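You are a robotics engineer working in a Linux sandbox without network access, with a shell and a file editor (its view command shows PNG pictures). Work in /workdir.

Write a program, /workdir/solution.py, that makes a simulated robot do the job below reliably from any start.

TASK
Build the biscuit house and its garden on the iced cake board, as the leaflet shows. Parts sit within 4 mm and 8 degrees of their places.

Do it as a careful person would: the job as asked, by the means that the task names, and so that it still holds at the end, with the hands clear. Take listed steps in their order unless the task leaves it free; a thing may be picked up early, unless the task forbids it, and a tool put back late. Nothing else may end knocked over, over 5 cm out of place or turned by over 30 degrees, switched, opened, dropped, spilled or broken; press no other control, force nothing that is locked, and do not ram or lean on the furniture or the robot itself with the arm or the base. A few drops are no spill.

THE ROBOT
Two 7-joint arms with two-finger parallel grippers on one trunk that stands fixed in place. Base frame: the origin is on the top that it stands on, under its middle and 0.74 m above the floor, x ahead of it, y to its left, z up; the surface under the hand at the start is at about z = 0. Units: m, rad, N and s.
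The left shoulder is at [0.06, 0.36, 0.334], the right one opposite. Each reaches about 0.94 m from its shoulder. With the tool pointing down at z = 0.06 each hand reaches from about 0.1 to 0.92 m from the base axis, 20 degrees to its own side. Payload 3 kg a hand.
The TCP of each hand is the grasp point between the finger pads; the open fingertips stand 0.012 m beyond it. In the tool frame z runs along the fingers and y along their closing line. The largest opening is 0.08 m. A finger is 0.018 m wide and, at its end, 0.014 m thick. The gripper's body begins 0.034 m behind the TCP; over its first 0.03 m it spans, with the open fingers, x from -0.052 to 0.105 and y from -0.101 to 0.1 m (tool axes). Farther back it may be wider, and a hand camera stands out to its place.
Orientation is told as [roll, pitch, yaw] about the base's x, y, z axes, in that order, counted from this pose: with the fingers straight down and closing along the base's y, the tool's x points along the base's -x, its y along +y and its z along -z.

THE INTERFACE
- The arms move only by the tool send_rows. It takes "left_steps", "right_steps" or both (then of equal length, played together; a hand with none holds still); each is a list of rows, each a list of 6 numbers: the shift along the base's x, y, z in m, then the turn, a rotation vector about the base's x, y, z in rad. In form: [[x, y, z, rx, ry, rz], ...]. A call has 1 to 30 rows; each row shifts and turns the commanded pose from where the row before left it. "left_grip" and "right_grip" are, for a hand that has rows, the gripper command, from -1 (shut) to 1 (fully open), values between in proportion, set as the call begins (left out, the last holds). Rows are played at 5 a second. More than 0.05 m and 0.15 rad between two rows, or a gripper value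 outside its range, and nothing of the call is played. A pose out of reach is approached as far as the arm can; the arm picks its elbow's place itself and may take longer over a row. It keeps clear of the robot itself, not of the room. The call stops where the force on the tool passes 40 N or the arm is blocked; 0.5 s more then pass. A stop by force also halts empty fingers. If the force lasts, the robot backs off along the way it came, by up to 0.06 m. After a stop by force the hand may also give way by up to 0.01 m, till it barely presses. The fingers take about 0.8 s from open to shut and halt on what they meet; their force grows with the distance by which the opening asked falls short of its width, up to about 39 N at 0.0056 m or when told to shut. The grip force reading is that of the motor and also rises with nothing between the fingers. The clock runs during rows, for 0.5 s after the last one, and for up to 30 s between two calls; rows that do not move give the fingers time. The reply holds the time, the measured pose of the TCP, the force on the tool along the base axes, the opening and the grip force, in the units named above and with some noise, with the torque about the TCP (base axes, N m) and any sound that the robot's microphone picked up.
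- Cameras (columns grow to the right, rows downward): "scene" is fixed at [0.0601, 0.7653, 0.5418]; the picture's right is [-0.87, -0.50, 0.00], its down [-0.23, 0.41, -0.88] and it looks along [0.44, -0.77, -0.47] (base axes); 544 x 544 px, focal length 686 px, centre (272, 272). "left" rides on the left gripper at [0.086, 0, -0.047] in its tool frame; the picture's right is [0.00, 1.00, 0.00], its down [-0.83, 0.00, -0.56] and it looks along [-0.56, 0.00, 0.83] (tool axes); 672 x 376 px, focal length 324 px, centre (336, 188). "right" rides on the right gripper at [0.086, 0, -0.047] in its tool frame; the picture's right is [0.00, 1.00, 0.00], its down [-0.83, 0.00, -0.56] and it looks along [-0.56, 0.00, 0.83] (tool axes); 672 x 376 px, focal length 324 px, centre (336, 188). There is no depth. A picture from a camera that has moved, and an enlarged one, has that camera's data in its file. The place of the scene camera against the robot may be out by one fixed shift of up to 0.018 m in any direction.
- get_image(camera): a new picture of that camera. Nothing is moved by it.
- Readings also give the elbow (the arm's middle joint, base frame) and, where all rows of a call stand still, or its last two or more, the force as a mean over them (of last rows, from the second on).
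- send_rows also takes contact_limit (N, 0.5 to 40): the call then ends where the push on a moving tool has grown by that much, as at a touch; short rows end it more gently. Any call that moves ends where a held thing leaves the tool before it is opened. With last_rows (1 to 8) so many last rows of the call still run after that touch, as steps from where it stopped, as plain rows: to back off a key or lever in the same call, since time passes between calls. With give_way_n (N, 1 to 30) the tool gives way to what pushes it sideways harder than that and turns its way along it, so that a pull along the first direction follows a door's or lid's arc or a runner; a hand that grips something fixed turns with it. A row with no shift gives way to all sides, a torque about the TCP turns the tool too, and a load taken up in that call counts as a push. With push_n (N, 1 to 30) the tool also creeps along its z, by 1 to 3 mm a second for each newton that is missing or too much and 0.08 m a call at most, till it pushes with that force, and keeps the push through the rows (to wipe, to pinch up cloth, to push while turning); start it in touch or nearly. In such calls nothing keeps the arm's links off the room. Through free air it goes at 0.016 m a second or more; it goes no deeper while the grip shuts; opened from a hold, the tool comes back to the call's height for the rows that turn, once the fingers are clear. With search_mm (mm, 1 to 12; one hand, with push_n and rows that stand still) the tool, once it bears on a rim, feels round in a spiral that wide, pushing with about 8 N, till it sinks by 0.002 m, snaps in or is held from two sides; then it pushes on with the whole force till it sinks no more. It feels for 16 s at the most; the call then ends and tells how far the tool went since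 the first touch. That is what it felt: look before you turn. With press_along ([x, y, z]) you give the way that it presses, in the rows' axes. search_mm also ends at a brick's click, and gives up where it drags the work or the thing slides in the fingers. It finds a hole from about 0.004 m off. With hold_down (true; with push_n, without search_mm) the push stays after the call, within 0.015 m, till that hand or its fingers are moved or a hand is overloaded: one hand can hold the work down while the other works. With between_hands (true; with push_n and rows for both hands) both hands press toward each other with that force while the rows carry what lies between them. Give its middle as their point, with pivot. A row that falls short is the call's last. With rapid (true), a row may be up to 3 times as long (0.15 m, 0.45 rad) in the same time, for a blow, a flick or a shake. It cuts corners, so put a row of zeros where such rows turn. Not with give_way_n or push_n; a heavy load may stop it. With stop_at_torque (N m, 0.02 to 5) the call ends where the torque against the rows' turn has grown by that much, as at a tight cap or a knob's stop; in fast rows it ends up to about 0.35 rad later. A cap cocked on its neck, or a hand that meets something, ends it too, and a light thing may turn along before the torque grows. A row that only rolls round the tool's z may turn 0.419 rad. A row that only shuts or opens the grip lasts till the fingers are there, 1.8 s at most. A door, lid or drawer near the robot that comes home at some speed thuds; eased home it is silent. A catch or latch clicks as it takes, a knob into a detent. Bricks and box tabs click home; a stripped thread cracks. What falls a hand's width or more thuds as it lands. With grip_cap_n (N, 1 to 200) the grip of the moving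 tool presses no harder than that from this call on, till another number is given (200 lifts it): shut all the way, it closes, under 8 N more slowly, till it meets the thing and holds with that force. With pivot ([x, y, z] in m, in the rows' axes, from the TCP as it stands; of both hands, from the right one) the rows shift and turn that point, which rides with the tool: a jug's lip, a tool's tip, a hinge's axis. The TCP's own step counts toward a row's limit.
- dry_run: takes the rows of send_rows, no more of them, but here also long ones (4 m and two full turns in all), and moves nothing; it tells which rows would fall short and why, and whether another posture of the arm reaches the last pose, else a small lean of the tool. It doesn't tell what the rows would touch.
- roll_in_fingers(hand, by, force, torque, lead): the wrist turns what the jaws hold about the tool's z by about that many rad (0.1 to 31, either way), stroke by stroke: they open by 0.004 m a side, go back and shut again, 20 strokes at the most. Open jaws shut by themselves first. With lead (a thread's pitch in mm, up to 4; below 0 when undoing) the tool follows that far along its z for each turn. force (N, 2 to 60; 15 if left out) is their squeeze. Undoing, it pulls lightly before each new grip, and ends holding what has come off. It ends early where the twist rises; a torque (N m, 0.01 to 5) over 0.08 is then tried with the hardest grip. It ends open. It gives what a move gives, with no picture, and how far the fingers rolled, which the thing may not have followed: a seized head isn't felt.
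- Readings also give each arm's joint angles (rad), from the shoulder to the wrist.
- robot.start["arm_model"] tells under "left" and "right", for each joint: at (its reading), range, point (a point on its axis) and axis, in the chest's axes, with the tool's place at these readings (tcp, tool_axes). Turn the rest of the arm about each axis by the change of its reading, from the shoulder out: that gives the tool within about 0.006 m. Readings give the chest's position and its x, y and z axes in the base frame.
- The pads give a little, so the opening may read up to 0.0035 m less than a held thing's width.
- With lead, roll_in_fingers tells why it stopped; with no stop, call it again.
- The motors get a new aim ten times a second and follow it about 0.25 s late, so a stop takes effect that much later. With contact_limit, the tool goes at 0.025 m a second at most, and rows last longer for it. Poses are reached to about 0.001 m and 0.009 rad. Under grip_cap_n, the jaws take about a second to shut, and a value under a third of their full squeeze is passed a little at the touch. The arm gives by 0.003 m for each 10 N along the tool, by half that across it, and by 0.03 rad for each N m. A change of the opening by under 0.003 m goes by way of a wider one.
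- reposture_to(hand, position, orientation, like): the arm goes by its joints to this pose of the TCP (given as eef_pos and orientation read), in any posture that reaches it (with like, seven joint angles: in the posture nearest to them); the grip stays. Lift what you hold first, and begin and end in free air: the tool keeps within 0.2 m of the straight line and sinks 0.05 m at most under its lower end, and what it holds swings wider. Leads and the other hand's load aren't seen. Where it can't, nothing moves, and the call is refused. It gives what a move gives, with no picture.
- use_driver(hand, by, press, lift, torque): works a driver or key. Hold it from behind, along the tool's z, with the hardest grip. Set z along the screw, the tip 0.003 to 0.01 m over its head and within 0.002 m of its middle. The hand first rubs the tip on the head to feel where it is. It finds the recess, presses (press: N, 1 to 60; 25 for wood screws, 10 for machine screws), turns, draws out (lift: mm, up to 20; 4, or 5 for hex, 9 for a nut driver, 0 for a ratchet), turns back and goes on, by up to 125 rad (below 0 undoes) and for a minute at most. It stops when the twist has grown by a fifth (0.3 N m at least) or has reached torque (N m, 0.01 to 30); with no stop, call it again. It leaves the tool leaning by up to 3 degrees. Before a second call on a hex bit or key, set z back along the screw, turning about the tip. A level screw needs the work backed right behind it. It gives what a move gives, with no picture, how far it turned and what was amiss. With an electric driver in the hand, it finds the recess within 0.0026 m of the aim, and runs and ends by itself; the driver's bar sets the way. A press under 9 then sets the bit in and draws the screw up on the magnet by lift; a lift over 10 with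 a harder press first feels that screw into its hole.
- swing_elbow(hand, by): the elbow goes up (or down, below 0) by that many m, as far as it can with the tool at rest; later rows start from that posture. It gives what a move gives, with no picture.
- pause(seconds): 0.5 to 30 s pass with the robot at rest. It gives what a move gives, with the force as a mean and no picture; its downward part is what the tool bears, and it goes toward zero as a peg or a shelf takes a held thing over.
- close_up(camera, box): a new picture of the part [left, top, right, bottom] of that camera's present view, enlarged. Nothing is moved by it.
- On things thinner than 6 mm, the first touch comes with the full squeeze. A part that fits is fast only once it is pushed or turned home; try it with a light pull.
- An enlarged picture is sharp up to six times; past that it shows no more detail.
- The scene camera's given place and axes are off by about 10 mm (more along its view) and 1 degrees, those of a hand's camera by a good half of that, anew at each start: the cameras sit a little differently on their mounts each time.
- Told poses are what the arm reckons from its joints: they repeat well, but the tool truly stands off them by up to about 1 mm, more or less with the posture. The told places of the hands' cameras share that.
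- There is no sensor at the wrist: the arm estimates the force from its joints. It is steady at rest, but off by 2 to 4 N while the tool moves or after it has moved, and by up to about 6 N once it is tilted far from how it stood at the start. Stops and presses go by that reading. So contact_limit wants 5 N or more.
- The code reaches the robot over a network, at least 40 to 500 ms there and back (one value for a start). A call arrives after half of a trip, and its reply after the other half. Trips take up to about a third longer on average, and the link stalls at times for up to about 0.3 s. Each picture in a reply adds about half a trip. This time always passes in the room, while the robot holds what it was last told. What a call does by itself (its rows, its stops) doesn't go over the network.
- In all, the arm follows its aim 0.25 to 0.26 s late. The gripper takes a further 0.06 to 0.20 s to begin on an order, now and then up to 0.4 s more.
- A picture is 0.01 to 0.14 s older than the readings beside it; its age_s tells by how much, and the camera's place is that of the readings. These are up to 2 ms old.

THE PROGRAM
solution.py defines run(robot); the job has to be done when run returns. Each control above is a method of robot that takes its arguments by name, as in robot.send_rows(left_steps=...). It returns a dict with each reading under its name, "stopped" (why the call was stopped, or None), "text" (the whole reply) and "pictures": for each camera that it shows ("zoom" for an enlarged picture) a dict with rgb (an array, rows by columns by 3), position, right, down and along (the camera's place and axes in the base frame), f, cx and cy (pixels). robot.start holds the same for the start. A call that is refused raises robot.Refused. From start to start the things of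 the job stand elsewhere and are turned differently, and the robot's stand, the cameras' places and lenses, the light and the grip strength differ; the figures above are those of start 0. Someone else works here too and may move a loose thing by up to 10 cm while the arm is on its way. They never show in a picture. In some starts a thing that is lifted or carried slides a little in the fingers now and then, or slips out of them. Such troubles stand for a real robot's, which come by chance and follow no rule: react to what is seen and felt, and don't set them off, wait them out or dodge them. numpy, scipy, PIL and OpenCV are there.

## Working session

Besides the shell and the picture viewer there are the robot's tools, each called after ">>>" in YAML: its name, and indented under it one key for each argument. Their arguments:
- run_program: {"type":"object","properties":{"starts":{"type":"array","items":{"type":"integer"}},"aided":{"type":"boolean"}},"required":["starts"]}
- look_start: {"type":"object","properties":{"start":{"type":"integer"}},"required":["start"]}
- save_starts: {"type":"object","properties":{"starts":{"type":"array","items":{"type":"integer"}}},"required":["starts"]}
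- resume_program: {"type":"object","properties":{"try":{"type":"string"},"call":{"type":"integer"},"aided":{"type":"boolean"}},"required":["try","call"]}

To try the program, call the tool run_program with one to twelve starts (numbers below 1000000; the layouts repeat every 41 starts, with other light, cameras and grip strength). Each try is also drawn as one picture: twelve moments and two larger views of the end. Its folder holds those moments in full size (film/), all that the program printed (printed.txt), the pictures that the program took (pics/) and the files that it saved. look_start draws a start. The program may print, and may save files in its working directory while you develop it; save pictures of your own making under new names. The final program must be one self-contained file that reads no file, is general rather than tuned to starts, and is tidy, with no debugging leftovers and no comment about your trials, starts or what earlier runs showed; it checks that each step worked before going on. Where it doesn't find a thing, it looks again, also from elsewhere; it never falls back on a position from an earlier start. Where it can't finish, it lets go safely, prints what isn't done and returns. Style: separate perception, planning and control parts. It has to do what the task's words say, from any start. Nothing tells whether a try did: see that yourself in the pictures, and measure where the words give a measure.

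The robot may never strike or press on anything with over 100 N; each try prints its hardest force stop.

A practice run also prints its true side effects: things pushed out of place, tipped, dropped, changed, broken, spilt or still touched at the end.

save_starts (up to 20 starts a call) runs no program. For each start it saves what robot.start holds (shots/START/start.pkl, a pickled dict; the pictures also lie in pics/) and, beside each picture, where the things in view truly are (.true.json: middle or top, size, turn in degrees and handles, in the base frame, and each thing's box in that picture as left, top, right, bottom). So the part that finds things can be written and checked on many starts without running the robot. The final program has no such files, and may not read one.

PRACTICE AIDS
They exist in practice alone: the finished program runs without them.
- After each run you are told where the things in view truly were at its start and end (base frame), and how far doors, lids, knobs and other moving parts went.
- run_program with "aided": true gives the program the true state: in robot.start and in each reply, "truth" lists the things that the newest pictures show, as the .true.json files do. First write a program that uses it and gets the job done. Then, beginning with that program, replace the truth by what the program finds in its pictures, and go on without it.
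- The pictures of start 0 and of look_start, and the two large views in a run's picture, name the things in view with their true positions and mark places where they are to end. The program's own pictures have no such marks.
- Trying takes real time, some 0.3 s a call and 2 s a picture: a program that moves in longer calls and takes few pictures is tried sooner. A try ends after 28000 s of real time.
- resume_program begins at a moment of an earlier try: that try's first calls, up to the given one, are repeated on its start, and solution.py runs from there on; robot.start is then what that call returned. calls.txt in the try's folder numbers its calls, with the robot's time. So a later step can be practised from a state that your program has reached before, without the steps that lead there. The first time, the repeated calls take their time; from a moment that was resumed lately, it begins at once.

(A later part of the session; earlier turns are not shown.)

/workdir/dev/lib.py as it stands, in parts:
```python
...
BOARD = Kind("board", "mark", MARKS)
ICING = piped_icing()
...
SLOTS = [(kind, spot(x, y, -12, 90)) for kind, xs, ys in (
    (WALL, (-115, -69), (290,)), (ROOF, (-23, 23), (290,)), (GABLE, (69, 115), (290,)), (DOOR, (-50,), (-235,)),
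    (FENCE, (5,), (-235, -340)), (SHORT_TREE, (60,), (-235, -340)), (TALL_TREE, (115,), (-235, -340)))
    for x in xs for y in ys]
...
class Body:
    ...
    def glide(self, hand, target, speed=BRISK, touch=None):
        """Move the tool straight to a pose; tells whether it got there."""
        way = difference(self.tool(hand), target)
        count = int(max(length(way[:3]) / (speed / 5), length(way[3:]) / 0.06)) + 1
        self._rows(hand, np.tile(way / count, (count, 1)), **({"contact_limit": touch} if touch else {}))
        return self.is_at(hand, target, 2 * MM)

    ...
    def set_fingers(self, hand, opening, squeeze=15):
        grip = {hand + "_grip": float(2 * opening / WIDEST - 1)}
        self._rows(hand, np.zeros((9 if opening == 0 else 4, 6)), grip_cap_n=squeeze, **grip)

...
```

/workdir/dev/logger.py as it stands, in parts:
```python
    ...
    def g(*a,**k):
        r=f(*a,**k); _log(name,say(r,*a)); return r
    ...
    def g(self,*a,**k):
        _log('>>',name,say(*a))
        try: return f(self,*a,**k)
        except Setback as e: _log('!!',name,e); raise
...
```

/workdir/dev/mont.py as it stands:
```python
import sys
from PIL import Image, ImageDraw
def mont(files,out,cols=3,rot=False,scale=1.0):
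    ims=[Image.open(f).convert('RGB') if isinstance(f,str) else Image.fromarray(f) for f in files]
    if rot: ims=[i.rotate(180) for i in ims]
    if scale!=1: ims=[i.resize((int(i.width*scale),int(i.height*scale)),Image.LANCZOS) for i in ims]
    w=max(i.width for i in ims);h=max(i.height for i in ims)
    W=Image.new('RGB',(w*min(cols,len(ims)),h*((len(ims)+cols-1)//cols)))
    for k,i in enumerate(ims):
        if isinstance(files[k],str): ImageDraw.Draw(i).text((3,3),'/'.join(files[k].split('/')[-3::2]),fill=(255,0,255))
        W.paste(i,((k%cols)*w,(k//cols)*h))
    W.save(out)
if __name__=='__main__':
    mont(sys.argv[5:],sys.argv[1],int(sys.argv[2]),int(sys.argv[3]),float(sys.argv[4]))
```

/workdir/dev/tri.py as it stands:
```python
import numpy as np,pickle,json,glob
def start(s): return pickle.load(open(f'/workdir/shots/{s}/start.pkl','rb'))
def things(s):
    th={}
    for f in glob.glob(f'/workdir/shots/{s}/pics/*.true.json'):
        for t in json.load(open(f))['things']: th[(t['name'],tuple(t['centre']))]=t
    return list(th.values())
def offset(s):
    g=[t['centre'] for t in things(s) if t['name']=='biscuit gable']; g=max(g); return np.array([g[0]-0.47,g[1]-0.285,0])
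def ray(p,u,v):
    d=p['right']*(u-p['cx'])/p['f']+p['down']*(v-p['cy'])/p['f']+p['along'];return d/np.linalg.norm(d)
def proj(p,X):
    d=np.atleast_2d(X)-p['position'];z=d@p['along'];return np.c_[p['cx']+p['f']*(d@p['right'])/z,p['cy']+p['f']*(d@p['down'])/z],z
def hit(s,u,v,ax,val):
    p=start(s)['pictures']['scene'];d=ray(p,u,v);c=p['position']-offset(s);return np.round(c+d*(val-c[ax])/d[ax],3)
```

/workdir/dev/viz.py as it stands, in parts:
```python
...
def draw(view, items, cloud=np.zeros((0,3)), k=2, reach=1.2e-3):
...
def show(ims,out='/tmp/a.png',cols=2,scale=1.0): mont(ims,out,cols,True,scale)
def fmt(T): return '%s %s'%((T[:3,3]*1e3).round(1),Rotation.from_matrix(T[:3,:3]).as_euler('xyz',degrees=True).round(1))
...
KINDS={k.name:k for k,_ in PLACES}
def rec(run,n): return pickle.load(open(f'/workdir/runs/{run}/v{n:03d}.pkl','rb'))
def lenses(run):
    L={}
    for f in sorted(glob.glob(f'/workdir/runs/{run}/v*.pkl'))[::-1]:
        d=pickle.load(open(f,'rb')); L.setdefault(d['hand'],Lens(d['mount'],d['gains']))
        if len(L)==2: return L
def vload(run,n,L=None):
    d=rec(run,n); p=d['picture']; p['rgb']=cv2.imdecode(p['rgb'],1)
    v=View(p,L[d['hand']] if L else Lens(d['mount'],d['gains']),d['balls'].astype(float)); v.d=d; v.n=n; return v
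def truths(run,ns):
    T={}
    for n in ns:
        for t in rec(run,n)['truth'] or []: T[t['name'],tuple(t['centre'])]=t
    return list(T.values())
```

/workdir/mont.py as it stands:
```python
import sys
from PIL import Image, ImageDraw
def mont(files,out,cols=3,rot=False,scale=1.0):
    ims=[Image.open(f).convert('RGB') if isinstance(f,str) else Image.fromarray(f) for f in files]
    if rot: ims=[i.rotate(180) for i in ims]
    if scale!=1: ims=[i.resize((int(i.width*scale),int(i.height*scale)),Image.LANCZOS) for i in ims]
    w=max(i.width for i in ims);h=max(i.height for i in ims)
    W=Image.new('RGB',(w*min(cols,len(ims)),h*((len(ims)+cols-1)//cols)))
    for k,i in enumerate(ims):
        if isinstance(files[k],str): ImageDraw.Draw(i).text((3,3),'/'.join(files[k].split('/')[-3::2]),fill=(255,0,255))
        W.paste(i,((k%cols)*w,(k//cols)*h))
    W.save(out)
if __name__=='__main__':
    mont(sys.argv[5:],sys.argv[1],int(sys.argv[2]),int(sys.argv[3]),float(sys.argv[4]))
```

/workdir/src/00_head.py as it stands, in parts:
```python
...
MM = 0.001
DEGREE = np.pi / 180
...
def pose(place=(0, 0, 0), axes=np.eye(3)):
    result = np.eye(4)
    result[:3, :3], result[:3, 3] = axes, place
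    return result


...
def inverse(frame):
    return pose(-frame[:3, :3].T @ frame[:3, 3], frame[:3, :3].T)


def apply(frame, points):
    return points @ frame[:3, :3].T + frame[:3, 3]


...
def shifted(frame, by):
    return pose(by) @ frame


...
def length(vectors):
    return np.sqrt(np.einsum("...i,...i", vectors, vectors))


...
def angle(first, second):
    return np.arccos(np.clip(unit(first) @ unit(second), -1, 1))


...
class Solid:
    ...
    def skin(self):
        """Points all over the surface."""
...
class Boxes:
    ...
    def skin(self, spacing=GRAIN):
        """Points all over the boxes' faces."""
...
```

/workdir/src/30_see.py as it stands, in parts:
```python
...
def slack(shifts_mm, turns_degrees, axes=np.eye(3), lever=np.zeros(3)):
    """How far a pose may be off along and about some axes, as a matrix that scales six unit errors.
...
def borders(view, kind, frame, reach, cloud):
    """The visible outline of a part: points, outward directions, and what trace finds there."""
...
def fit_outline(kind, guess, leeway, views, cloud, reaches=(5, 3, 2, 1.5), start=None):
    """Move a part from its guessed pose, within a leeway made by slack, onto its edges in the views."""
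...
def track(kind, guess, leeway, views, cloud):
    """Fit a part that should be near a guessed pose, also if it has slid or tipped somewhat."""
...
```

```bash
cd /workdir && sed -n '/>> fill/,$p' runs/010_start0/log.txt | grep -v -e "  view" -e repost -e "  rows" | sed 's/  */ /g' | cut -c1-220
```

```text
[55 80s cpu21] >> fill wall [390.2 15.1 21.9] [0. 0. 0.]
[55 80s cpu21] >> plan 
[55 80s cpu23] >> take right [239.8 285.4 9.2] [ 0.3 0.1 90. ] grip [26. 0. 49.] tool [ -0. 15. -90.] q [ 1. 0.7 0.3 2. -0.3 0.3 -3.3]
[59 108s cpu23] align 23 [0. 0. 0.]
[59 108s cpu23] track wall [23] [237.6 285.1 9.3] [ 1.1 0.1 90. ] sup 1.00 n 202 rough 0.20 doubt 1.12 moved [-0.2 2.2 0.1] [ 0.8 0.1 -0. ]
[63 121s cpu23] >> set_down 
[70 132s cpu24] align 24 [-0.32 0.02 -0.09]
[70 132s cpu24] align 25 [ 1.85 -0.36 0.16]
[70 132s cpu24] track wall [24, 25] [390.1 15.2 77.2] [ 0.9 0.2 -0.1] sup 0.98 n 315 rough 0.29 doubt 0.55 moved [-0.2 0.3 -0.8] [ 1. 0.3 -0.3]
[73 135s cpu24] align 26 [-0.52 0.03 -0.03]
[73 135s cpu24] align 27 [ 1.68 -0.34 -0.06]
[73 135s cpu24] track wall [26, 27] [389.8 15.4 43.1] [ 0.1 0.3 -0.1] sup 0.96 n 289 rough 0.30 doubt 0.60 moved [-0.4 -0. 0.2] [ 0. 0.1 -0.1]
[79 145s cpu24] align 28 [-0.6 -0.04 -0.01]
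[79 145s cpu24] align 29 [ 1.55 -0.53 0.05]
[79 145s cpu24] track wall [28, 29] [390.7 14.6 21.4] [-0.4 0.1 0.1] sup 1.00 n 381 rough 0.16 doubt 0.45 moved [ 0.6 -0.5 -0.6] [-0.4 0.1 0.1]
[79 145s cpu24] >> fill wall [390.2 95.1 21.9] [0. 0. 0.]
[79 145s cpu24] >> plan 
[79 145s cpu25] >> take right [286.1 285.2 9.3] [-0. 0.1 90. ] grip [26. 0. 49.] tool [ 0. 15. -90.] q [ 0.9 0.7 0.3 1.9 -0.3 0.3 -3.3]
[84 156s cpu25] align 30 [0. 0. 0.]
[84 156s cpu25] track wall [30] [283.7 285.2 9.3] [ 1. 0. 89.9] sup 0.98 n 202 rough 0.27 doubt 1.13 moved [-0.1 2.4 0. ] [ 1.1 -0. -0. ]
[88 170s cpu25] >> set_down 
[94 180s cpu26] align 31 [-0.39 0.23 -0.2 ]
[94 180s cpu26] align 32 [ 1.77 -0.22 -0.07]
[94 180s cpu26] track wall [31, 32] [389.1 94.6 78.2] [ 0. 0.4 -0.2] sup 0.91 n 251 rough 0.25 doubt 0.71 moved [-1.2 -0.6 0.3] [ 0. 0.5 -0.2]
[97 182s cpu26] align 33 [-0.32 0.22 -0.16]
[97 182s cpu26] align 34 [ 1.71 -0.14 -0.26]
[97 182s cpu26] track wall [33, 34] [389.7 96.9 44.9] [ 1.5 0.2 -0.2] sup 0.91 n 221 rough 0.28 doubt 0.59 moved [0.1 1.3 2. ] [ 1.5 -0.2 0. ]
[103 192s cpu26] align 35 [-0.22 0.18 -0.14]
[103 192s cpu26] align 36 [ 1.57 -0.06 -0.2 ]
[103 192s cpu26] track wall [35, 36] [391.6 94.8 22. ] [ 0.6 -0.4 0.2] sup 0.98 n 305 rough 0.31 doubt 0.70 moved [ 1.5 -0.3 0. ] [ 0.6 -0.4 0.2]
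[103 192s cpu26] >> fill gable [434.2 55.1 21.9] [ 0. 0. 90.]
[103 192s cpu26] >> plan 
[103 192s cpu26] >> take left [424.7 285.3 8.8] [-0.6 -0. 90. ] grip [ 0. 0. 84.] tool [-1. -0. 90.] q [ 0.3 0. -0.1 2.8 -0. 0.3 1.8]
[109 209s cpu26] align 37 [0. 0. 0.]
[109 209s cpu26] track gable [37] [424.2 283.5 9. ] [ 0. 0.1 90. ] sup 0.96 n 223 rough 0.17 doubt 1.27 moved [-1.8 0.5 0.2] [0.6 0.1 0.1]
[113 224s cpu27] >> set_down 
[119 236s cpu27] align 38 [0. 0. 0.]
[119 236s cpu27] align 39 [-0.17 -0.39 0.13]
[119 236s cpu28] track gable [38, 39] [433.7 51.5 127.9] [ -0.6 -0.2 -89.6] sup 0.97 n 288 rough 0.34 doubt 0.73 moved [ 3.5 -0.8 2.7] [-0.6 -0.2 0.6]
[119 236s cpu28] !! set_down it has slid in the fingers
[119 236s cpu28] >> set_down 
[126 248s cpu28] align 40 [ 0.84 0. -0.72]
[126 248s cpu29] align 41 [-0.27 -0.13 0.01]
[126 248s cpu29] track gable [40, 41] [433.7 57.3 123.5] [ -0.1 0.2 -90.3] sup 0.95 n 260 rough 0.35 doubt 0.79 moved [-2. 0.2 -1.7] [ 0.1 0.1 -0.2]
[129 251s cpu29] align 42 [-0.25 -0.43 0.25]
[129 251s cpu29] align 43 [ 1.31 -0.06 -0.91]
[129 251s cpu29] track gable [42, 43] [433.8 55.9 88.7] [ -0.2 -0. -90.2] sup 0.93 n 225 rough 0.37 doubt 0.89 moved [-1.3 -0.6 -0.9] [-0.3 0.2 -0.3]
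[136 266s cpu29] align 44 [-0.28 -0.11 0.08]
[136 266s cpu29] align 45 [ 1.08 -0.06 -0.93]
[136 266s cpu29] track gable [44, 45] [436.3 54. 21.6] [ 0.5 -0.3 -90.2] sup 0.94 n 254 rough 0.35 doubt 0.59 moved [ 1.1 2.1 -0.4] [ 0.5 -0.3 -0.2]
[136 266s cpu29] >> fill gable [346.2 55.1 21.9] [ 0. 0. 90.]
[136 266s cpu29] >> plan 
[136 266s cpu29] >> take left [471.2 285.2 8.7] [-1. 0. 90.] grip [ 0. 0. 84.] tool [ 1. -0. -90.] q [ 0.2 0.1 -0. 2.7 -0. 0.3 -1.4]
[141 275s cpu29] align 46 [0. 0. 0.]
[141 275s cpu29] track gable [46] [470.4 289. 8.9] [-0.2 -0. 90. ] sup 0.89 n 220 rough 0.25 doubt 1.25 moved [3.8 0.8 0.3] [ 0.8 -0. -0. ]
[145 290s cpu29] >> set_down 
[151 299s cpu30] align 47 [0. 0. 0.]
[151 299s cpu30] align 48 [-0.22 -0.14 -0.27]
[151 299s cpu30] track gable [47, 48] [345.4 50.8 126.1] [ 0.6 0.3 90.9] sup 0.97 n 371 rough 0.36 doubt 0.49 moved [-4. 0.5 1.7] [0.7 0.3 1. ]
[154 302s cpu30] align 49 [-0.22 -0.37 -0.09]
[154 302s cpu30] align 50 [ 1.2 0. -0.85]
[154 302s cpu30] track gable [49, 50] [346.6 56.1 88.9] [ 0.1 -0. 90.2] sup 1.00 n 320 rough 0.30 doubt 0.52 moved [ 1. -0.3 -1.8] [-0.2 -0. -0.1]
[161 317s cpu30] align 51 [-0.1 -0.45 -0.09]
[161 317s cpu30] align 52 [0. 0. 0.]
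[161 317s cpu30] track gable [51, 52] [346. 55.2 22.6] [ 0. -0. 89.2] sup 0.91 n 322 rough 0.35 doubt 0.53 moved [0.1 0.2 0.7] [ 0. -0. -0.8]
[161 317s cpu30] >> fill door [326.2 55.1 21.9] [ 0. 0. 90.]
[161 317s cpu30] >> plan 
[161 317s cpu31] >> take right [ 304.9 -240.1 9.6] [-0. -0.1 89.8] grip [ 0. -3. 29.] tool [ 0. 30. -0.] q [0.3 0.2 0. 2.8 0.3 0.7 0.1]
[165 326s cpu31] align 53 [0. 0. 0.]
[165 326s cpu31] track door [53] [ 307.5 -240.1 9.6] [-4.4 -0. 90.3] sup 0.96 n 67 rough 0.22 doubt 0.80 moved [ 0. -2.6 0.1] [-4.3 0. 0.5]
[169 337s cpu31] !! take the fingers did not get round it
[169 337s cpu31] >> plan 
[169 337s cpu31] >> take right [ 307.5 -240.1 9.6] [-4.4 -0. 90.3] grip [ 0. -3. 29.] tool [ 0. 26. 0.] q [0.4 0.2 0. 2.8 0.3 0.6 0.1]
[172 340s cpu31] align 54 [0. 0. 0.]
[172 340s cpu31] track door [54] [ 310. -239.9 9.9] [-8.3 0. 91.1] sup 0.89 n 63 rough 0.42 doubt 0.89 moved [ 0.2 -2.5 0.1] [-4. 0. 0.8]
[176 354s cpu31] >> set_down 
[183 364s cpu32] align 55 [-0.39 0.28 -0.52]
[183 364s cpu32] align 56 [0. 0. 0.]
[183 364s cpu32] track door [55, 56] [329.5 55.1 76.3] [ 6.7 -0. -91.1] sup 0.92 n 44 rough 0.44 doubt 1.04 moved [ 0.1 3.3 -1.6] [ 6.6 -0. -1. ]
[183 364s cpu32] !! set_down it has slid in the fingers
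[183 364s cpu32] >> set_down 
[183 364s cpu32] !! set_down it cannot be set down as it is held
[183 364s cpu32] >> set_down 
[183 364s cpu32] !! set_down it cannot be set down as it is held
[183 364s cpu32] !! fill the door could not be brought to its place
[183 364s cpu32] Traceback (most recent call last):
 File "solution.py", line 1700, in run
 try: _run0(robot)
 ~~~~~^^^^^^^
 File "solution.py", line 1636, in run
 Builder(robot).build()
 ~~~~~~~~~~~~~~~~~~~~^^
 File "solution.py", line 1630, in build
 self.fill(kind, self.world.board @ frame)
 ~~~~~~~~~^^^^^^^^^^^^^^^^^^^^^^^^^^^^^^^^
 File "solution.py", line 1692, in g
 try: return f(self,*a,**k)
 ~^^^^^^^^^^^^^
 File "solution.py", line 1625, in fill
 raise Setback(f"the {kind.name} could not be brought to its place")
<run_path>.Setback: the door could not be brought to its place
```

View /workdir/runs/010_start0/film.png

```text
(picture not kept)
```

```bash
cd /workdir && grep -A2 calibrate runs/010_start0/log.txt; sed -n '/>> fill/,$p' runs/010_start0/log.txt | grep -e "contact" -e "_grip" | sed 's/  */ /g; s/grip_cap_n/cap/; s/contact_limit/lim/' | cut -c1-250; python - <<'E'
import sys; sys.path.insert(0,'/workdir/dev')
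from viz import *
seen=set()
for t in truths('010_start0',range(57)):
    if 'board' in t['name'] or 'wall' in t['name'] or 'door' in t['name']: print({k:v for k,v in t.items() if k not in('box','handles')})
E
```

```text
[24 31s cpu3] calibrate [355.   -4.8  22.1] [ 0.   0.  -0.2]
     left [ 1.7 -0.9  0.4] [-0.5 -0.2  0.1] [1.072 1.098 1.165]
     right [5.9 2.2 0.3] [ 0.5 -0.6 -0.1] [1.023 1.028 1.056]
--
[55 80s cpu8] calibrate [355.2  -4.9  21.9] [0. 0. 0.]
     left [ 1.2 -0.9  0.4] [-0.5 -0.1 -0.2] [1.072 1.098 1.165]
     right [5.3 2.3 0.3] [ 0.6 -0.4 -0.3] [1.023 1.028 1.056]
[56 102s cpu23] rows right 4 [0. 0. 0. 0. 0. 0.] {'cap': 15, 'right_grip': -0.45} -> [0.3721, -0.3467, 0.237] [0.002, 0.25, 0.785] F [-2.1, 2.4, 1.3] w 0.0223 0.0 
[61 115s cpu23] rows right 22 [ -0.2 10.5 -38. 1.5 8. 1.5] {'lim': 6} -> [0.2389, 0.2598, 0.0591] [-0.023, 0.26, -1.576] F [0.1, 0.9, 2.0] w 0.0223 0.0 
[62 118s cpu23] rows right 9 [0. 0. 0. 0. 0. 0.] {'cap': 15, 'right_grip': -1.0} -> [0.2396, 0.2598, 0.0593] [-0.024, 0.258, -1.578] F [0.1, 1.3, 1.7] w 0.0051 15.2 
[75 140s cpu24] rows right 9 [ -0.1 0.4 -15.1 -1.2 -4.6 4.7] {'lim': 6} -> [0.3649, 0.0158, 0.0725] [0.019, 0.272, -3.128] F [-0.4, 0.4, 2.2] w 0.0051 14.9 {'stopped': "stopped in row 9 (right hand): the force on the tool changed by as much as was as
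[76 141s cpu24] rows right 4 [0. 0. 0. 0. 0. 0.] {'cap': 15, 'right_grip': -0.68} -> [0.3649, 0.0158, 0.0725] [0.019, 0.272, -3.128] F [-0.6, 0.7, 2.3] w 0.0131 0.1 
[81 151s cpu25] rows right 4 [0. 0. 0. 0. 0. 0.] {'cap': 15, 'right_grip': -0.45} -> [0.347, 0.0154, 0.1378] [0.019, 0.272, -3.128] F [0.1, 0.1, -1.0] w 0.0221 0.0 
[86 163s cpu25] rows right 23 [ 0.3 10.4 -38.4 6.2 2.3 -0.5] {'lim': 6} -> [0.285, 0.2608, 0.0574] [-0.021, 0.264, -1.578] F [0.3, -0.5, 3.9] w 0.0221 0.1 
[87 167s cpu25] rows right 9 [0. 0. 0. 0. 0. 0.] {'cap': 15, 'right_grip': -1.0} -> [0.2846, 0.2606, 0.0572] [-0.014, 0.264, -1.576] F [2.1, 1.8, 1.5] w 0.0046 14.7 
[99 187s cpu26] rows right 9 [ -0.1 0.4 -15.4 -1.8 0. -3.3] {'lim': 6} -> [0.3658, 0.0955, 0.0702] [0.033, 0.269, -3.127] F [-0.3, 0.5, 1.5] w 0.0046 14.5 {'stopped': "stopped in row 9 (right hand): the force on the tool changed by as much as was ask
[100 188s cpu26] rows right 4 [0. 0. 0. 0. 0. 0.] {'cap': 15, 'right_grip': -0.68} -> [0.3658, 0.0955, 0.0702] [0.033, 0.269, -3.127] F [-0.9, -0.1, 1.2] w 0.0126 0.1 
[107 203s cpu26] rows left 4 [0. 0. 0. 0. 0. 0.] {'cap': 15, 'left_grip': -0.45} -> [0.4369, 0.2733, 0.2411] [-0.003, -0.541, -1.834] F [-1.0, -1.3, 1.2] w 0.0255 3.5 
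[111 216s cpu26] rows left 22 [ 0.4 -0. -38.6 -3.1 0.1 0.5] {'lim': 6} -> [0.4241, 0.2834, 0.0926] [0.007, 0.002, 1.572] F [-1.1, 1.3, 1.7] w 0.0216 0.1 
[112 220s cpu26] rows left 9 [0. 0. 0. 0. 0. 0.] {'cap': 15, 'left_grip': -1.0} -> [0.4241, 0.2834, 0.0926] [0.007, 0.002, 1.571] F [-0.4, 1.9, 1.4] w 0.0051 14.8 
[131 259s cpu29] rows left 30 [ -0.3 -0.1 -53.7 0.3 -2.3 2.4] {'lim': 6} -> [0.4345, 0.0557, 0.1142] [0.012, -0.001, -1.575] F [0.3, 1.2, 1.2] w 0.0048 15.1 
[132 260s cpu29] rows left 5 [-0. -0. -8.9 0.1 -0.4 0.4] {'lim': 6} -> [0.4346, 0.0558, 0.1053] [0.012, -0.001, -1.575] F [0.2, 1.7, 2.9] w 0.0048 14.4 
[133 262s cpu29] rows left 4 [0. 0. 0. 0. 0. 0.] {'cap': 15, 'left_grip': -0.68} -> [0.4345, 0.0558, 0.1051] [0.018, 0.002, -1.573] F [0.4, 2.3, 4.3] w 0.0129 0.0 
[139 273s cpu29] rows left 4 [0. 0. 0. 0. 0. 0.] {'cap': 15, 'left_grip': -0.45} -> [0.433, 0.0554, 0.1751] [0.012, -0.002, -1.573] F [0.2, 1.7, 2.7] w 0.0219 0.1 
[143 282s cpu29] rows left 23 [ 0.5 -0.1 -39.7 -4.3 5.5 -6. ] {'lim': 6} -> [0.4696, 0.2887, 0.0936] [0.002, 0.0, -1.576] F [-1.2, 0.4, 1.6] w 0.0219 0.0 
[144 286s cpu29] rows left 9 [0. 0. 0. 0. 0. 0.] {'cap': 15, 'left_grip': -1.0} -> [0.4695, 0.2887, 0.0934] [0.002, 0.0, -1.576] F [-1.3, 1.6, 1.1] w 0.0051 14.6 
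[156 310s cpu30] rows left 30 [ 0.3 -0.4 -52.8 -0.2 -0.9 4.1] {'lim': 6} -> [0.3456, 0.058, 0.1141] [0.008, 0.005, -1.592] F [1.1, -1.8, 1.8] w 0.0051 14.8 
[157 312s cpu30] rows left 5 [ 0. -0.1 -8.8 -0. -0.1 0.7] {'lim': 6} -> [0.3459, 0.0581, 0.1067] [0.009, 0.005, -1.583] F [0.5, 1.2, 3.8] w 0.0051 15.1 {'stopped': "stopped in row 5 (left hand): the force on the tool changed by as much as was asked; 
[158 313s cpu30] rows left 4 [0. 0. 0. 0. 0. 0.] {'cap': 15, 'left_grip': -0.68} -> [0.3459, 0.0581, 0.1066] [0.009, 0.005, -1.583] F [0.8, 0.2, 3.5] w 0.0131 0.1 
[163 322s cpu31] rows right 4 [0. 0. 0. 0. 0. 0.] {'cap': 15, 'right_grip': 0.15} -> [0.4766, -0.0777, 0.3007] [0.0, -0.534, 2.354] F [0.5, 1.4, 2.6] w 0.0458 0.2 
[167 333s cpu31] rows right 22 [-19.4 0.1 -33.2 0.9 2.4 6.6] {'lim': 6} -> [0.3107, -0.2402, 0.0438] [0.0, 0.443, 0.007] F [-1.2, 1.7, 4.1] w 0.0458 0.1 {'stopped': "stopped in row 21 (right hand): the force on the tool changed by as much as was aske
[168 334s cpu31] rows right 4 [0. 0. 0. 0. 0. 0.] {'cap': 15, 'right_grip': 0.15} -> [0.3107, -0.2402, 0.0438] [0.0, 0.443, 0.007] F [-2.1, 1.0, 4.5] w 0.0458 0.0 
[170 339s cpu31] rows right 4 [0. 0. 0. 0. 0. 0.] {'cap': 15, 'right_grip': 0.15} -> [0.3406, -0.2402, 0.0951] [0.004, 0.45, 0.009] F [-1.6, 4.1, -0.4] w 0.0458 0.2 
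[174 347s cpu31] rows right 22 [-16.5 -0.2 -35.4 -0.5 -4. 1.6] {'lim': 6} -> [0.308, -0.2398, 0.0399] [-0.003, 0.37, 0.015] F [0.3, 2.1, 3.1] w 0.0458 0.1 
[175 350s cpu31] rows right 9 [0. 0. 0. 0. 0. 0.] {'cap': 15, 'right_grip': -1.0} -> [0.308, -0.2398, 0.04] [-0.003, 0.37, 0.015] F [-0.4, 1.1, 3.6] w 0.0292 12.2 
{'name': 'biscuit wall', 'centre': [0.24, 0.285, 0.039], 'size': [0.124, 0.006, 0.058], 'yaw': -90.0, 'tilt': 0, 'foot_top_z': [0.01, 0.068]}
{'name': 'biscuit wall', 'centre': [0.286, 0.285, 0.039], 'size': [0.124, 0.006, 0.058], 'yaw': -90.0, 'tilt': 0, 'foot_top_z': [0.01, 0.068]}
{'name': 'biscuit door', 'centre': [0.305, -0.24, 0.032], 'size': [0.03, 0.006, 0.045], 'yaw': -90.0, 'tilt': 0, 'foot_top_z': [0.01, 0.055]}
{'name': 'iced cake board', 'centre': [0.355, -0.004, 0.021], 'size': [0.321, 0.24, 0.023], 'yaw': -90.0, 'tilt': 0, 'foot_top_z': [0.01, 0.033]}
{'name': 'biscuit wall', 'centre': [0.39, 0.015, 0.107], 'size': [0.124, 0.006, 0.058], 'yaw': -180.0, 'tilt': 0, 'foot_top_z': [0.078, 0.136]}
{'name': 'biscuit wall', 'centre': [0.39, 0.015, 0.072], 'size': [0.124, 0.006, 0.058], 'yaw': -180.0, 'tilt': 1, 'foot_top_z': [0.043, 0.102]}
{'name': 'biscuit wall', 'centre': [0.39, 0.016, 0.073], 'size': [0.124, 0.006, 0.058], 'yaw': -180.0, 'tilt': 1, 'foot_top_z': [0.043, 0.102]}
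{'name': 'biscuit wall', 'centre': [0.391, 0.015, 0.052], 'size': [0.124, 0.006, 0.058], 'yaw': 179.0, 'tilt': 0, 'foot_top_z': [0.023, 0.081]}
{'name': 'biscuit wall', 'centre': [0.389, 0.095, 0.109], 'size': [0.124, 0.006, 0.058], 'yaw': -180.0, 'tilt': 0, 'foot_top_z': [0.08, 0.138]}
{'name': 'biscuit wall', 'centre': [0.39, 0.096, 0.074], 'size': [0.124, 0.006, 0.058], 'yaw': -180.0, 'tilt': 0, 'foot_top_z': [0.045, 0.103]}
{'name': 'biscuit wall', 'centre': [0.391, 0.094, 0.052], 'size': [0.124, 0.006, 0.058], 'yaw': 180.0, 'tilt': 0, 'foot_top_z': [0.023, 0.081]}
{'name': 'biscuit wall', 'centre': [0.39, 0.015, 0.052], 'size': [0.124, 0.006, 0.058], 'yaw': 179.0, 'tilt': 0, 'foot_top_z': [0.023, 0.081]}
{'name': 'biscuit door', 'centre': [0.327, 0.055, 0.1], 'size': [0.03, 0.006, 0.045], 'yaw': 89.0, 'tilt': 9, 'foot_top_z': [0.077, 0.123]}
```

```bash
cd /workdir && cat > /tmp/v.py <<'E'
import sys; sys.path.insert(0,'/workdir/dev')
from viz import *
run='010_start0'
B=pose((.355,-.005,.022))
ims=[]
for n in (23,37,46,53,55,56):
    v=vload(run,n); print(n,v.focal,v.centre,v.size,v.d['picture'].get('age_s'))
    ims.append(draw(v,[(k,B@f) for k,f in SLOTS]+[(BOARD,shifted(B,.0007*Z))],k=1.3))
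show(ims,cols=2)
E
python /tmp/v.py
```

```text
23 352.8 [347.9 203.9] [672 376] 0.037
37 402.1 [336.3 232.5] [672 376] 0.033
46 401.9 [339.  232.3] [672 376] 0.023
53 857.5 [361.  153.5] [672 376] 0.023
55 1185.8 [345.4 195.7] [672 376] 0.034
56 692.9 [375.5 -25.9] [672 376] 0.041
```

View /tmp/a.png

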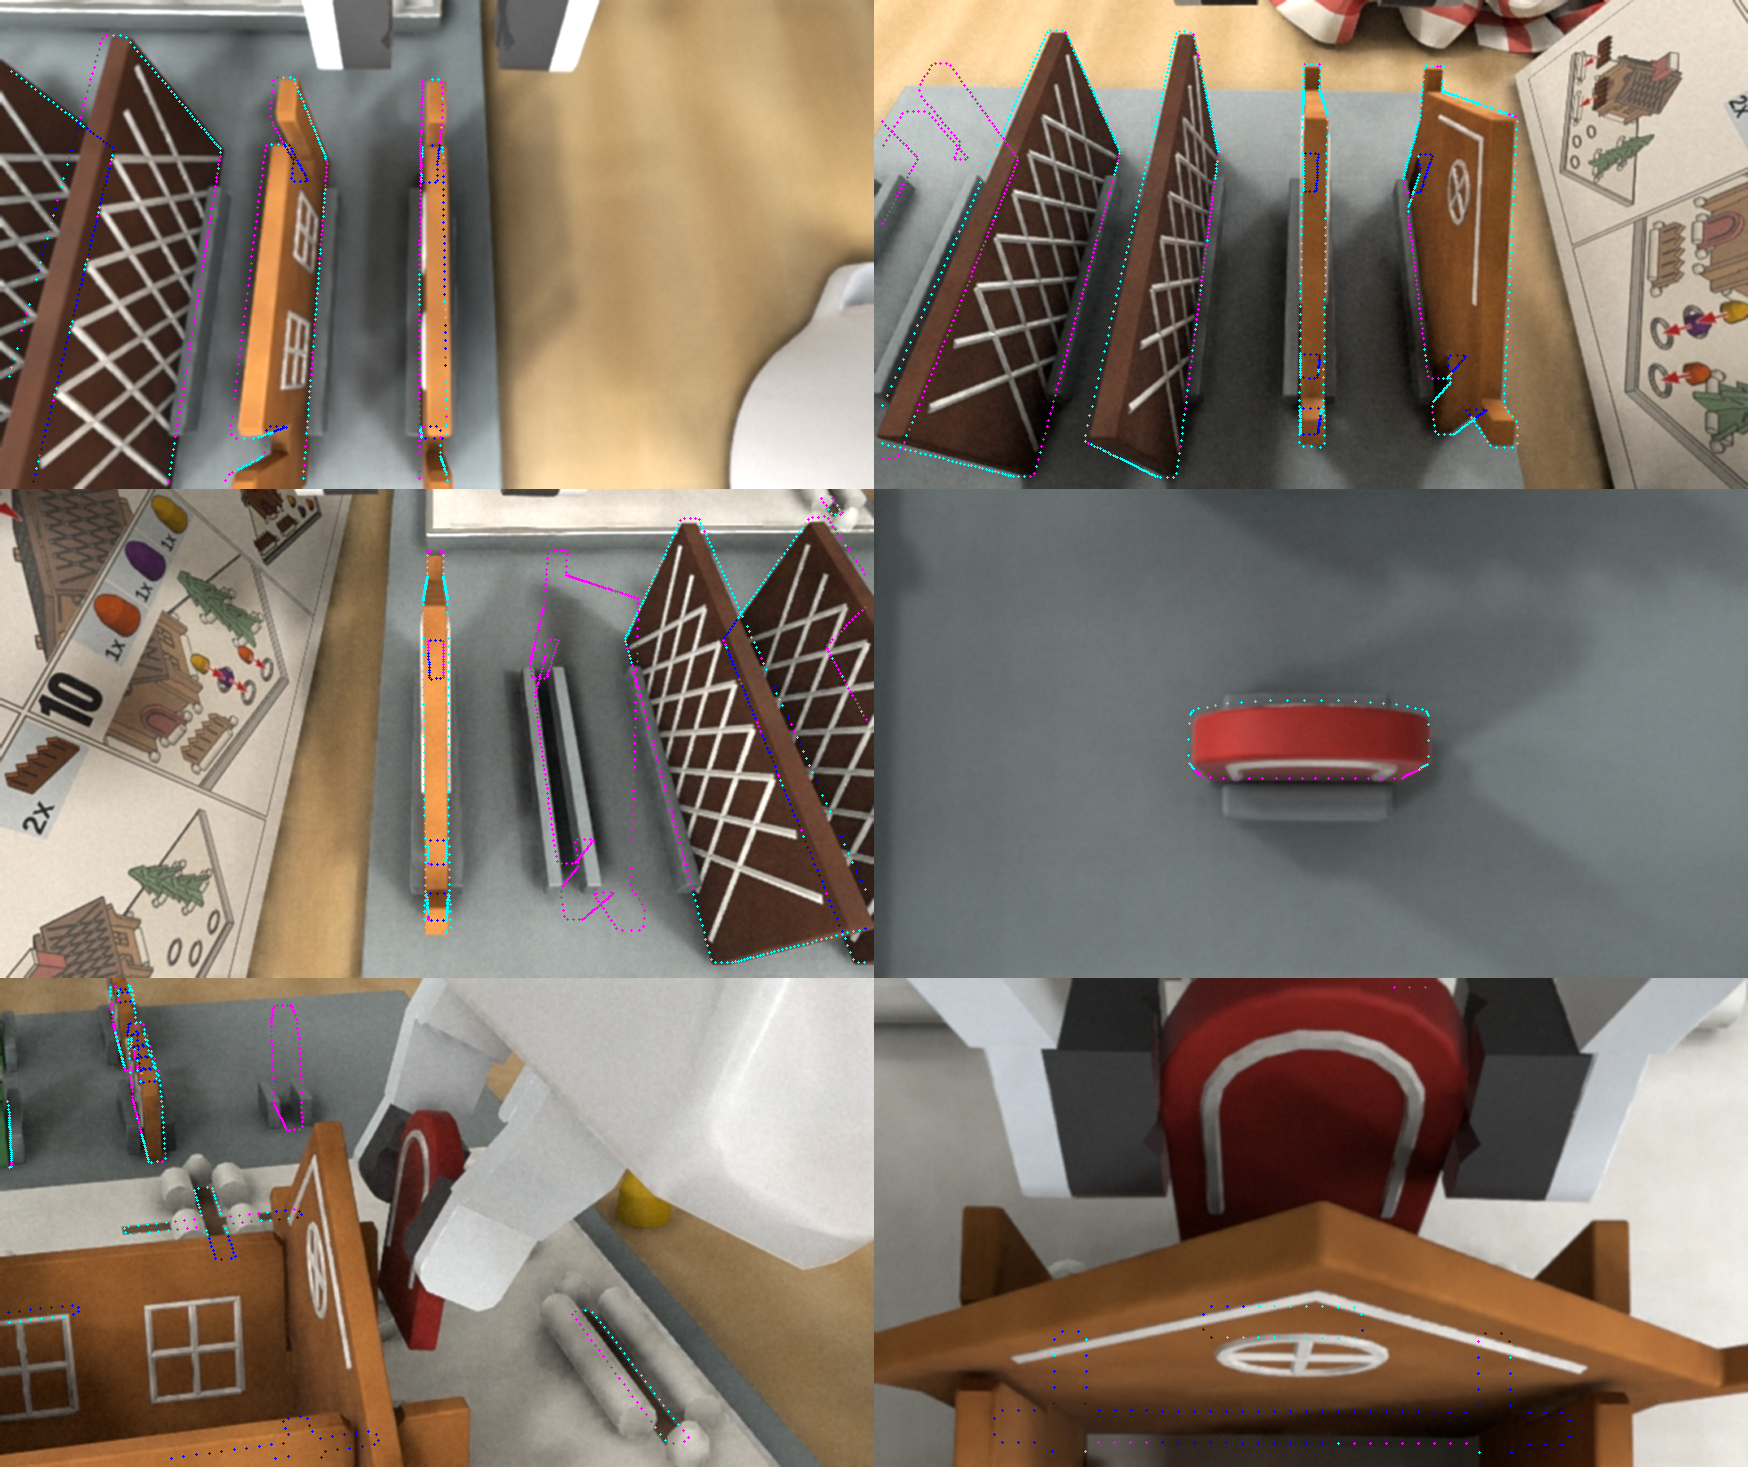

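```bash
cd /workdir && cat > dev/tv.py <<'E'
"""tv.py RUN call… : re-run and draw the track calls with these call numbers"""
import sys; sys.path.insert(0,'/workdir/dev')
from viz import *
def load(run,f):
    d=pickle.load(open(f,'rb')); V=[]
    for n,c in d['views']: v=vload(run,n); v.correction=c; V.append(v)
    return d,KINDS[d['kind']],V
def err(run,k,T,V):
    sk=apply(T,k.skin); c=apply(T,(k.skin.max(0)+k.skin.min(0))/2)
    ts=[t for v in V for t in v.d['truth'] or [] if k.name in t['name'] and length(c-t['centre'])<.02]
    if not ts: return None
    t=ts[-1]; return '%s yaw %+.1f tilt %.1f/%d'%(((c-t['centre'])*1e3).round(1),(np.degrees(np.arctan2(T[1,0],T[0,0]))-t['yaw']+90)%180-90,angle(T[:3,2],Z)/DEGREE,t['tilt'])
if __name__=='__main__':
    run=sys.argv[1]; ims=[]
    for f in sorted(glob.glob(f'/workdir/runs/{run}/t[0-9]*.pkl')):
        c=f.split('/')[-1][1:].split('_')[0]
        if len(sys.argv)>2 and str(int(c)) not in sys.argv[2:]: continue
        d,k,V=load(run,f); r=track(k,d['guess'],d['leeway'],V,d['cloud'].astype(float))
        print(c,k.name,[v.n for v in V],'old',err(run,k,d['result'],V),'new',err(run,k,r.pose,V) or fmt(r.pose),'sup %.2f n %d r %.2f d %.1f'%(r.support,r.count,r.roughness,r.doubt*1e3))
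        if len(sys.argv)>2: ims+=[draw(v,[(k,r.pose)],d['cloud'].astype(float),k=1) for v in V]
    if ims: show(ims,cols=2)
E
python dev/tv.py 010_start0 119 126 129 151 94; python - <<'E'
import sys; sys.path.insert(0,'/workdir/dev')
from viz import *
for n in range(30,48):
    print(n,[t['centre'] for t in rec('010_start0',n)['truth'] or [] if 'gable' in t['name']])
E
sed -n '/^\[103 /,/^\[119 /p' runs/010_start0/log.txt | grep -e repost -e view | sed 's/  */ /g' | cut -c1-200
```

```text
094 wall [31, 32] old [ 0.3 -0.4 -1.8] yaw -0.2 tilt 0.4/0 new [ 0.3 -0.4 -1.8] yaw -0.2 tilt 0.4/0 sup 0.91 n 251 r 0.25 d 0.7
119 gable [38, 39] old [ 0.2 -0.3  0.9] yaw +0.4 tilt 0.7/0 new [ 0.2 -0.3  0.9] yaw +0.4 tilt 0.7/0 sup 0.97 n 288 r 0.34 d 0.7
126 gable [40, 41] old [-0.2  1.1 -0.5] yaw +0.7 tilt 0.2/1 new [-0.2  1.1 -0.5] yaw +0.7 tilt 0.2/1 sup 0.95 n 260 r 0.35 d 0.8
129 gable [42, 43] old [-0.1  1.9 -2.3] yaw -0.2 tilt 0.2/1 new [-0.1  1.9 -2.3] yaw -0.2 tilt 0.2/1 sup 0.93 n 225 r 0.37 d 0.9
151 gable [47, 48] old [-0.1 -1.   1.1] yaw +0.9 tilt 0.7/0 new [-0.1 -1.   1.1] yaw +0.9 tilt 0.7/0 sup 0.97 n 371 r 0.36 d 0.5
30 [[0.424, 0.285, 0.06], [0.47, 0.285, 0.06]]
31 [[0.424, 0.285, 0.06], [0.47, 0.285, 0.06]]
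32 [[0.424, 0.285, 0.06], [0.47, 0.285, 0.06]]
33 [[0.424, 0.285, 0.06], [0.47, 0.285, 0.06]]
34 [[0.424, 0.285, 0.06], [0.47, 0.285, 0.06]]
35 [[0.424, 0.285, 0.06], [0.47, 0.285, 0.06]]
36 [[0.424, 0.285, 0.06], [0.47, 0.285, 0.06]]
37 [[0.424, 0.285, 0.06], [0.47, 0.285, 0.06]]
38 [[0.434, 0.052, 0.177], [0.47, 0.285, 0.06]]
39 [[0.434, 0.052, 0.177], [0.47, 0.285, 0.06]]
40 [[0.434, 0.056, 0.174], [0.47, 0.285, 0.06]]
41 [[0.434, 0.056, 0.174], [0.47, 0.285, 0.06]]
42 [[0.434, 0.054, 0.141], [0.47, 0.285, 0.06]]
43 [[0.434, 0.054, 0.141], [0.47, 0.285, 0.06]]
44 [[0.436, 0.053, 0.073], [0.47, 0.285, 0.06]]
45 [[0.436, 0.053, 0.073], [0.47, 0.285, 0.06]]
46 [[0.436, 0.053, 0.073], [0.47, 0.285, 0.06]]
47 [[0.436, 0.053, 0.073], [0.346, 0.052, 0.175]]
[103 192s cpu26] view 36 right f 358 eye [0.414 0.092 0.204] along [-0.32 -0.02 -0.95]
[104 195s cpu26] repost right [ 0.56 -0.35 0.15 2.49 -0.2 0.96 -0.67] dq 0.00 [0.2 0.1 0.1] w 0.0126 
[105 197s cpu26] repost right [ 0.2 -0.96 0.2 2.67 0.16 1.41 0.29] dq 0.00 [-0.2 -0.4 -0.6] w 0.0126 
[106 198s cpu26] repost right [ 0.1 -1.05 0. 2.72 0. 1.45 0.1 ] dq 0.00 [-0. -0. 0.2] w 0.0126 
[108 209s cpu26] repost left [ 0.26 -0.19 -0.06 2.82 -0.03 0.5 1.8 ] dq 0.02 [ 0. 0.3 -0.3] w 0.0216 
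[109 209s cpu26] view 37 left f 402 eye [0.422 0.199 0.204] along [ 0.01 0.57 -0.82]
[114 225s cpu27] repost left [ 0.23 -0.44 -0.02 2.73 -0.01 0.84 1.78] dq 0.01 [-0.4 0.3 0.1] w 0.0048 
[115 230s cpu27] repost left [ 0.58 -0.01 0.11 2.43 0. 0.72 -0.89] dq 0.03 [ 0.3 -0.1 0.7] w 0.0048 
[116 232s cpu27] repost right [ 0.2 -0.96 0.2 2.67 0.16 1.41 0.29] dq 0.00 [-0.3 -0.1 -0.1] w 0.0126 
[117 236s cpu27] repost right [ 0.31 0.05 0.03 2.12 0.58 1.15 -2.04] dq 0.00 [ 0.1 0.3 -0.1] w 0.0126 
[118 236s cpu27] view 38 right f 697 eye [ 0.569 -0.191 0.3 ] along [-0.44 0.79 -0.43]
[119 236s cpu27] view 39 left f 324 eye [0.436 0.141 0.255] along [-0. -0.57 -0.82]
```

View /tmp/a.png

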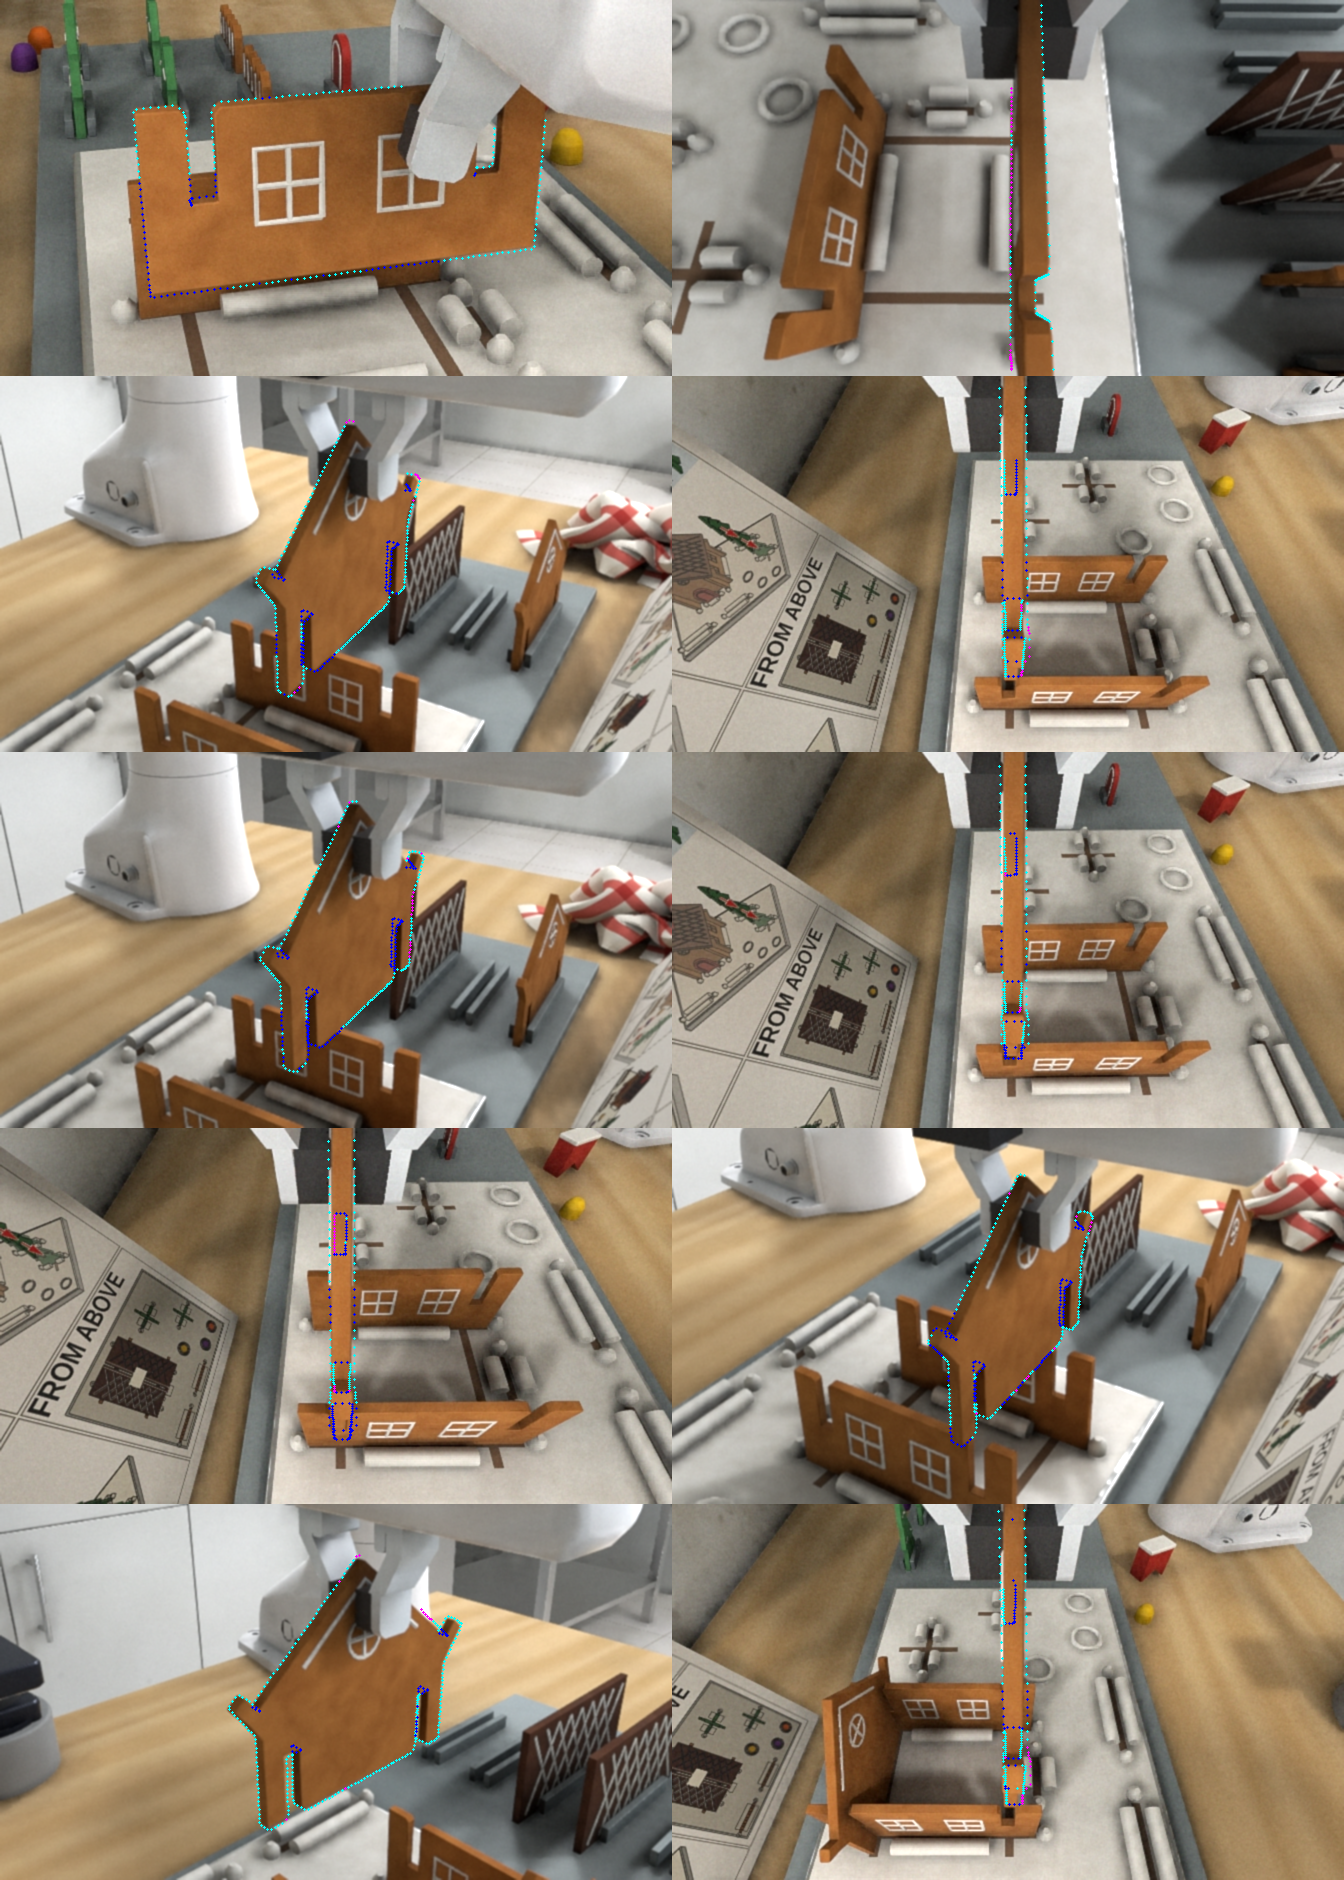

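```bash
cd /workdir && cat > /tmp/c.py <<'E'
import sys; sys.path.insert(0,'/workdir/dev')
from viz import *
import tri
rows=[]
tree=cKDTree(ICING)
for run in sys.argv[1:]:
    n=int(run.split('start')[1]); true=pose(tri.offset(n)+[.355,-.005,.022])
    L=lenses(run); V=[vload(run,k,L) for k in range(0,10)]
    for v in V:
        f=fit_outline(BOARD,true,slack(3,1),[v],apply(true,ICING),(4,3,2,1.2))
        p,o,d,found,t=borders(v,BOARD,f.pose,1.5*MM,apply(f.pose,ICING))
        P=apply(inverse(f.pose),p); near=tree.query(P)[0]
        rows+=list(zip(near*1e3,d*1e3,found))
R=np.array(rows)
for a,b in ((0,3),(3,4.5),(4.5,6),(6,9),(9,99)):
    s=R[(R[:,0]>=a)&(R[:,0]<b)]; g=s[s[:,2]>0]
    print(a,b,len(s),'found %.2f mean %.2f sd %.2f med %.2f'%(s[:,2].mean(),g[:,1].mean(),g[:,1].std(),np.median(g[:,1])))
E
python /tmp/c.py 009_start0 009_start5 009_start37
```

```text
0 3 822 found 0.94 mean 0.29 sd 0.63 med 0.04
3 4.5 1321 found 0.90 mean 0.40 sd 0.75 med 0.01
4.5 6 462 found 1.00 mean -0.23 sd 0.15 med -0.23
6 9 1538 found 1.00 mean -0.23 sd 0.15 med -0.22
9 99 5156 found 1.00 mean -0.24 sd 0.15 med -0.24
```

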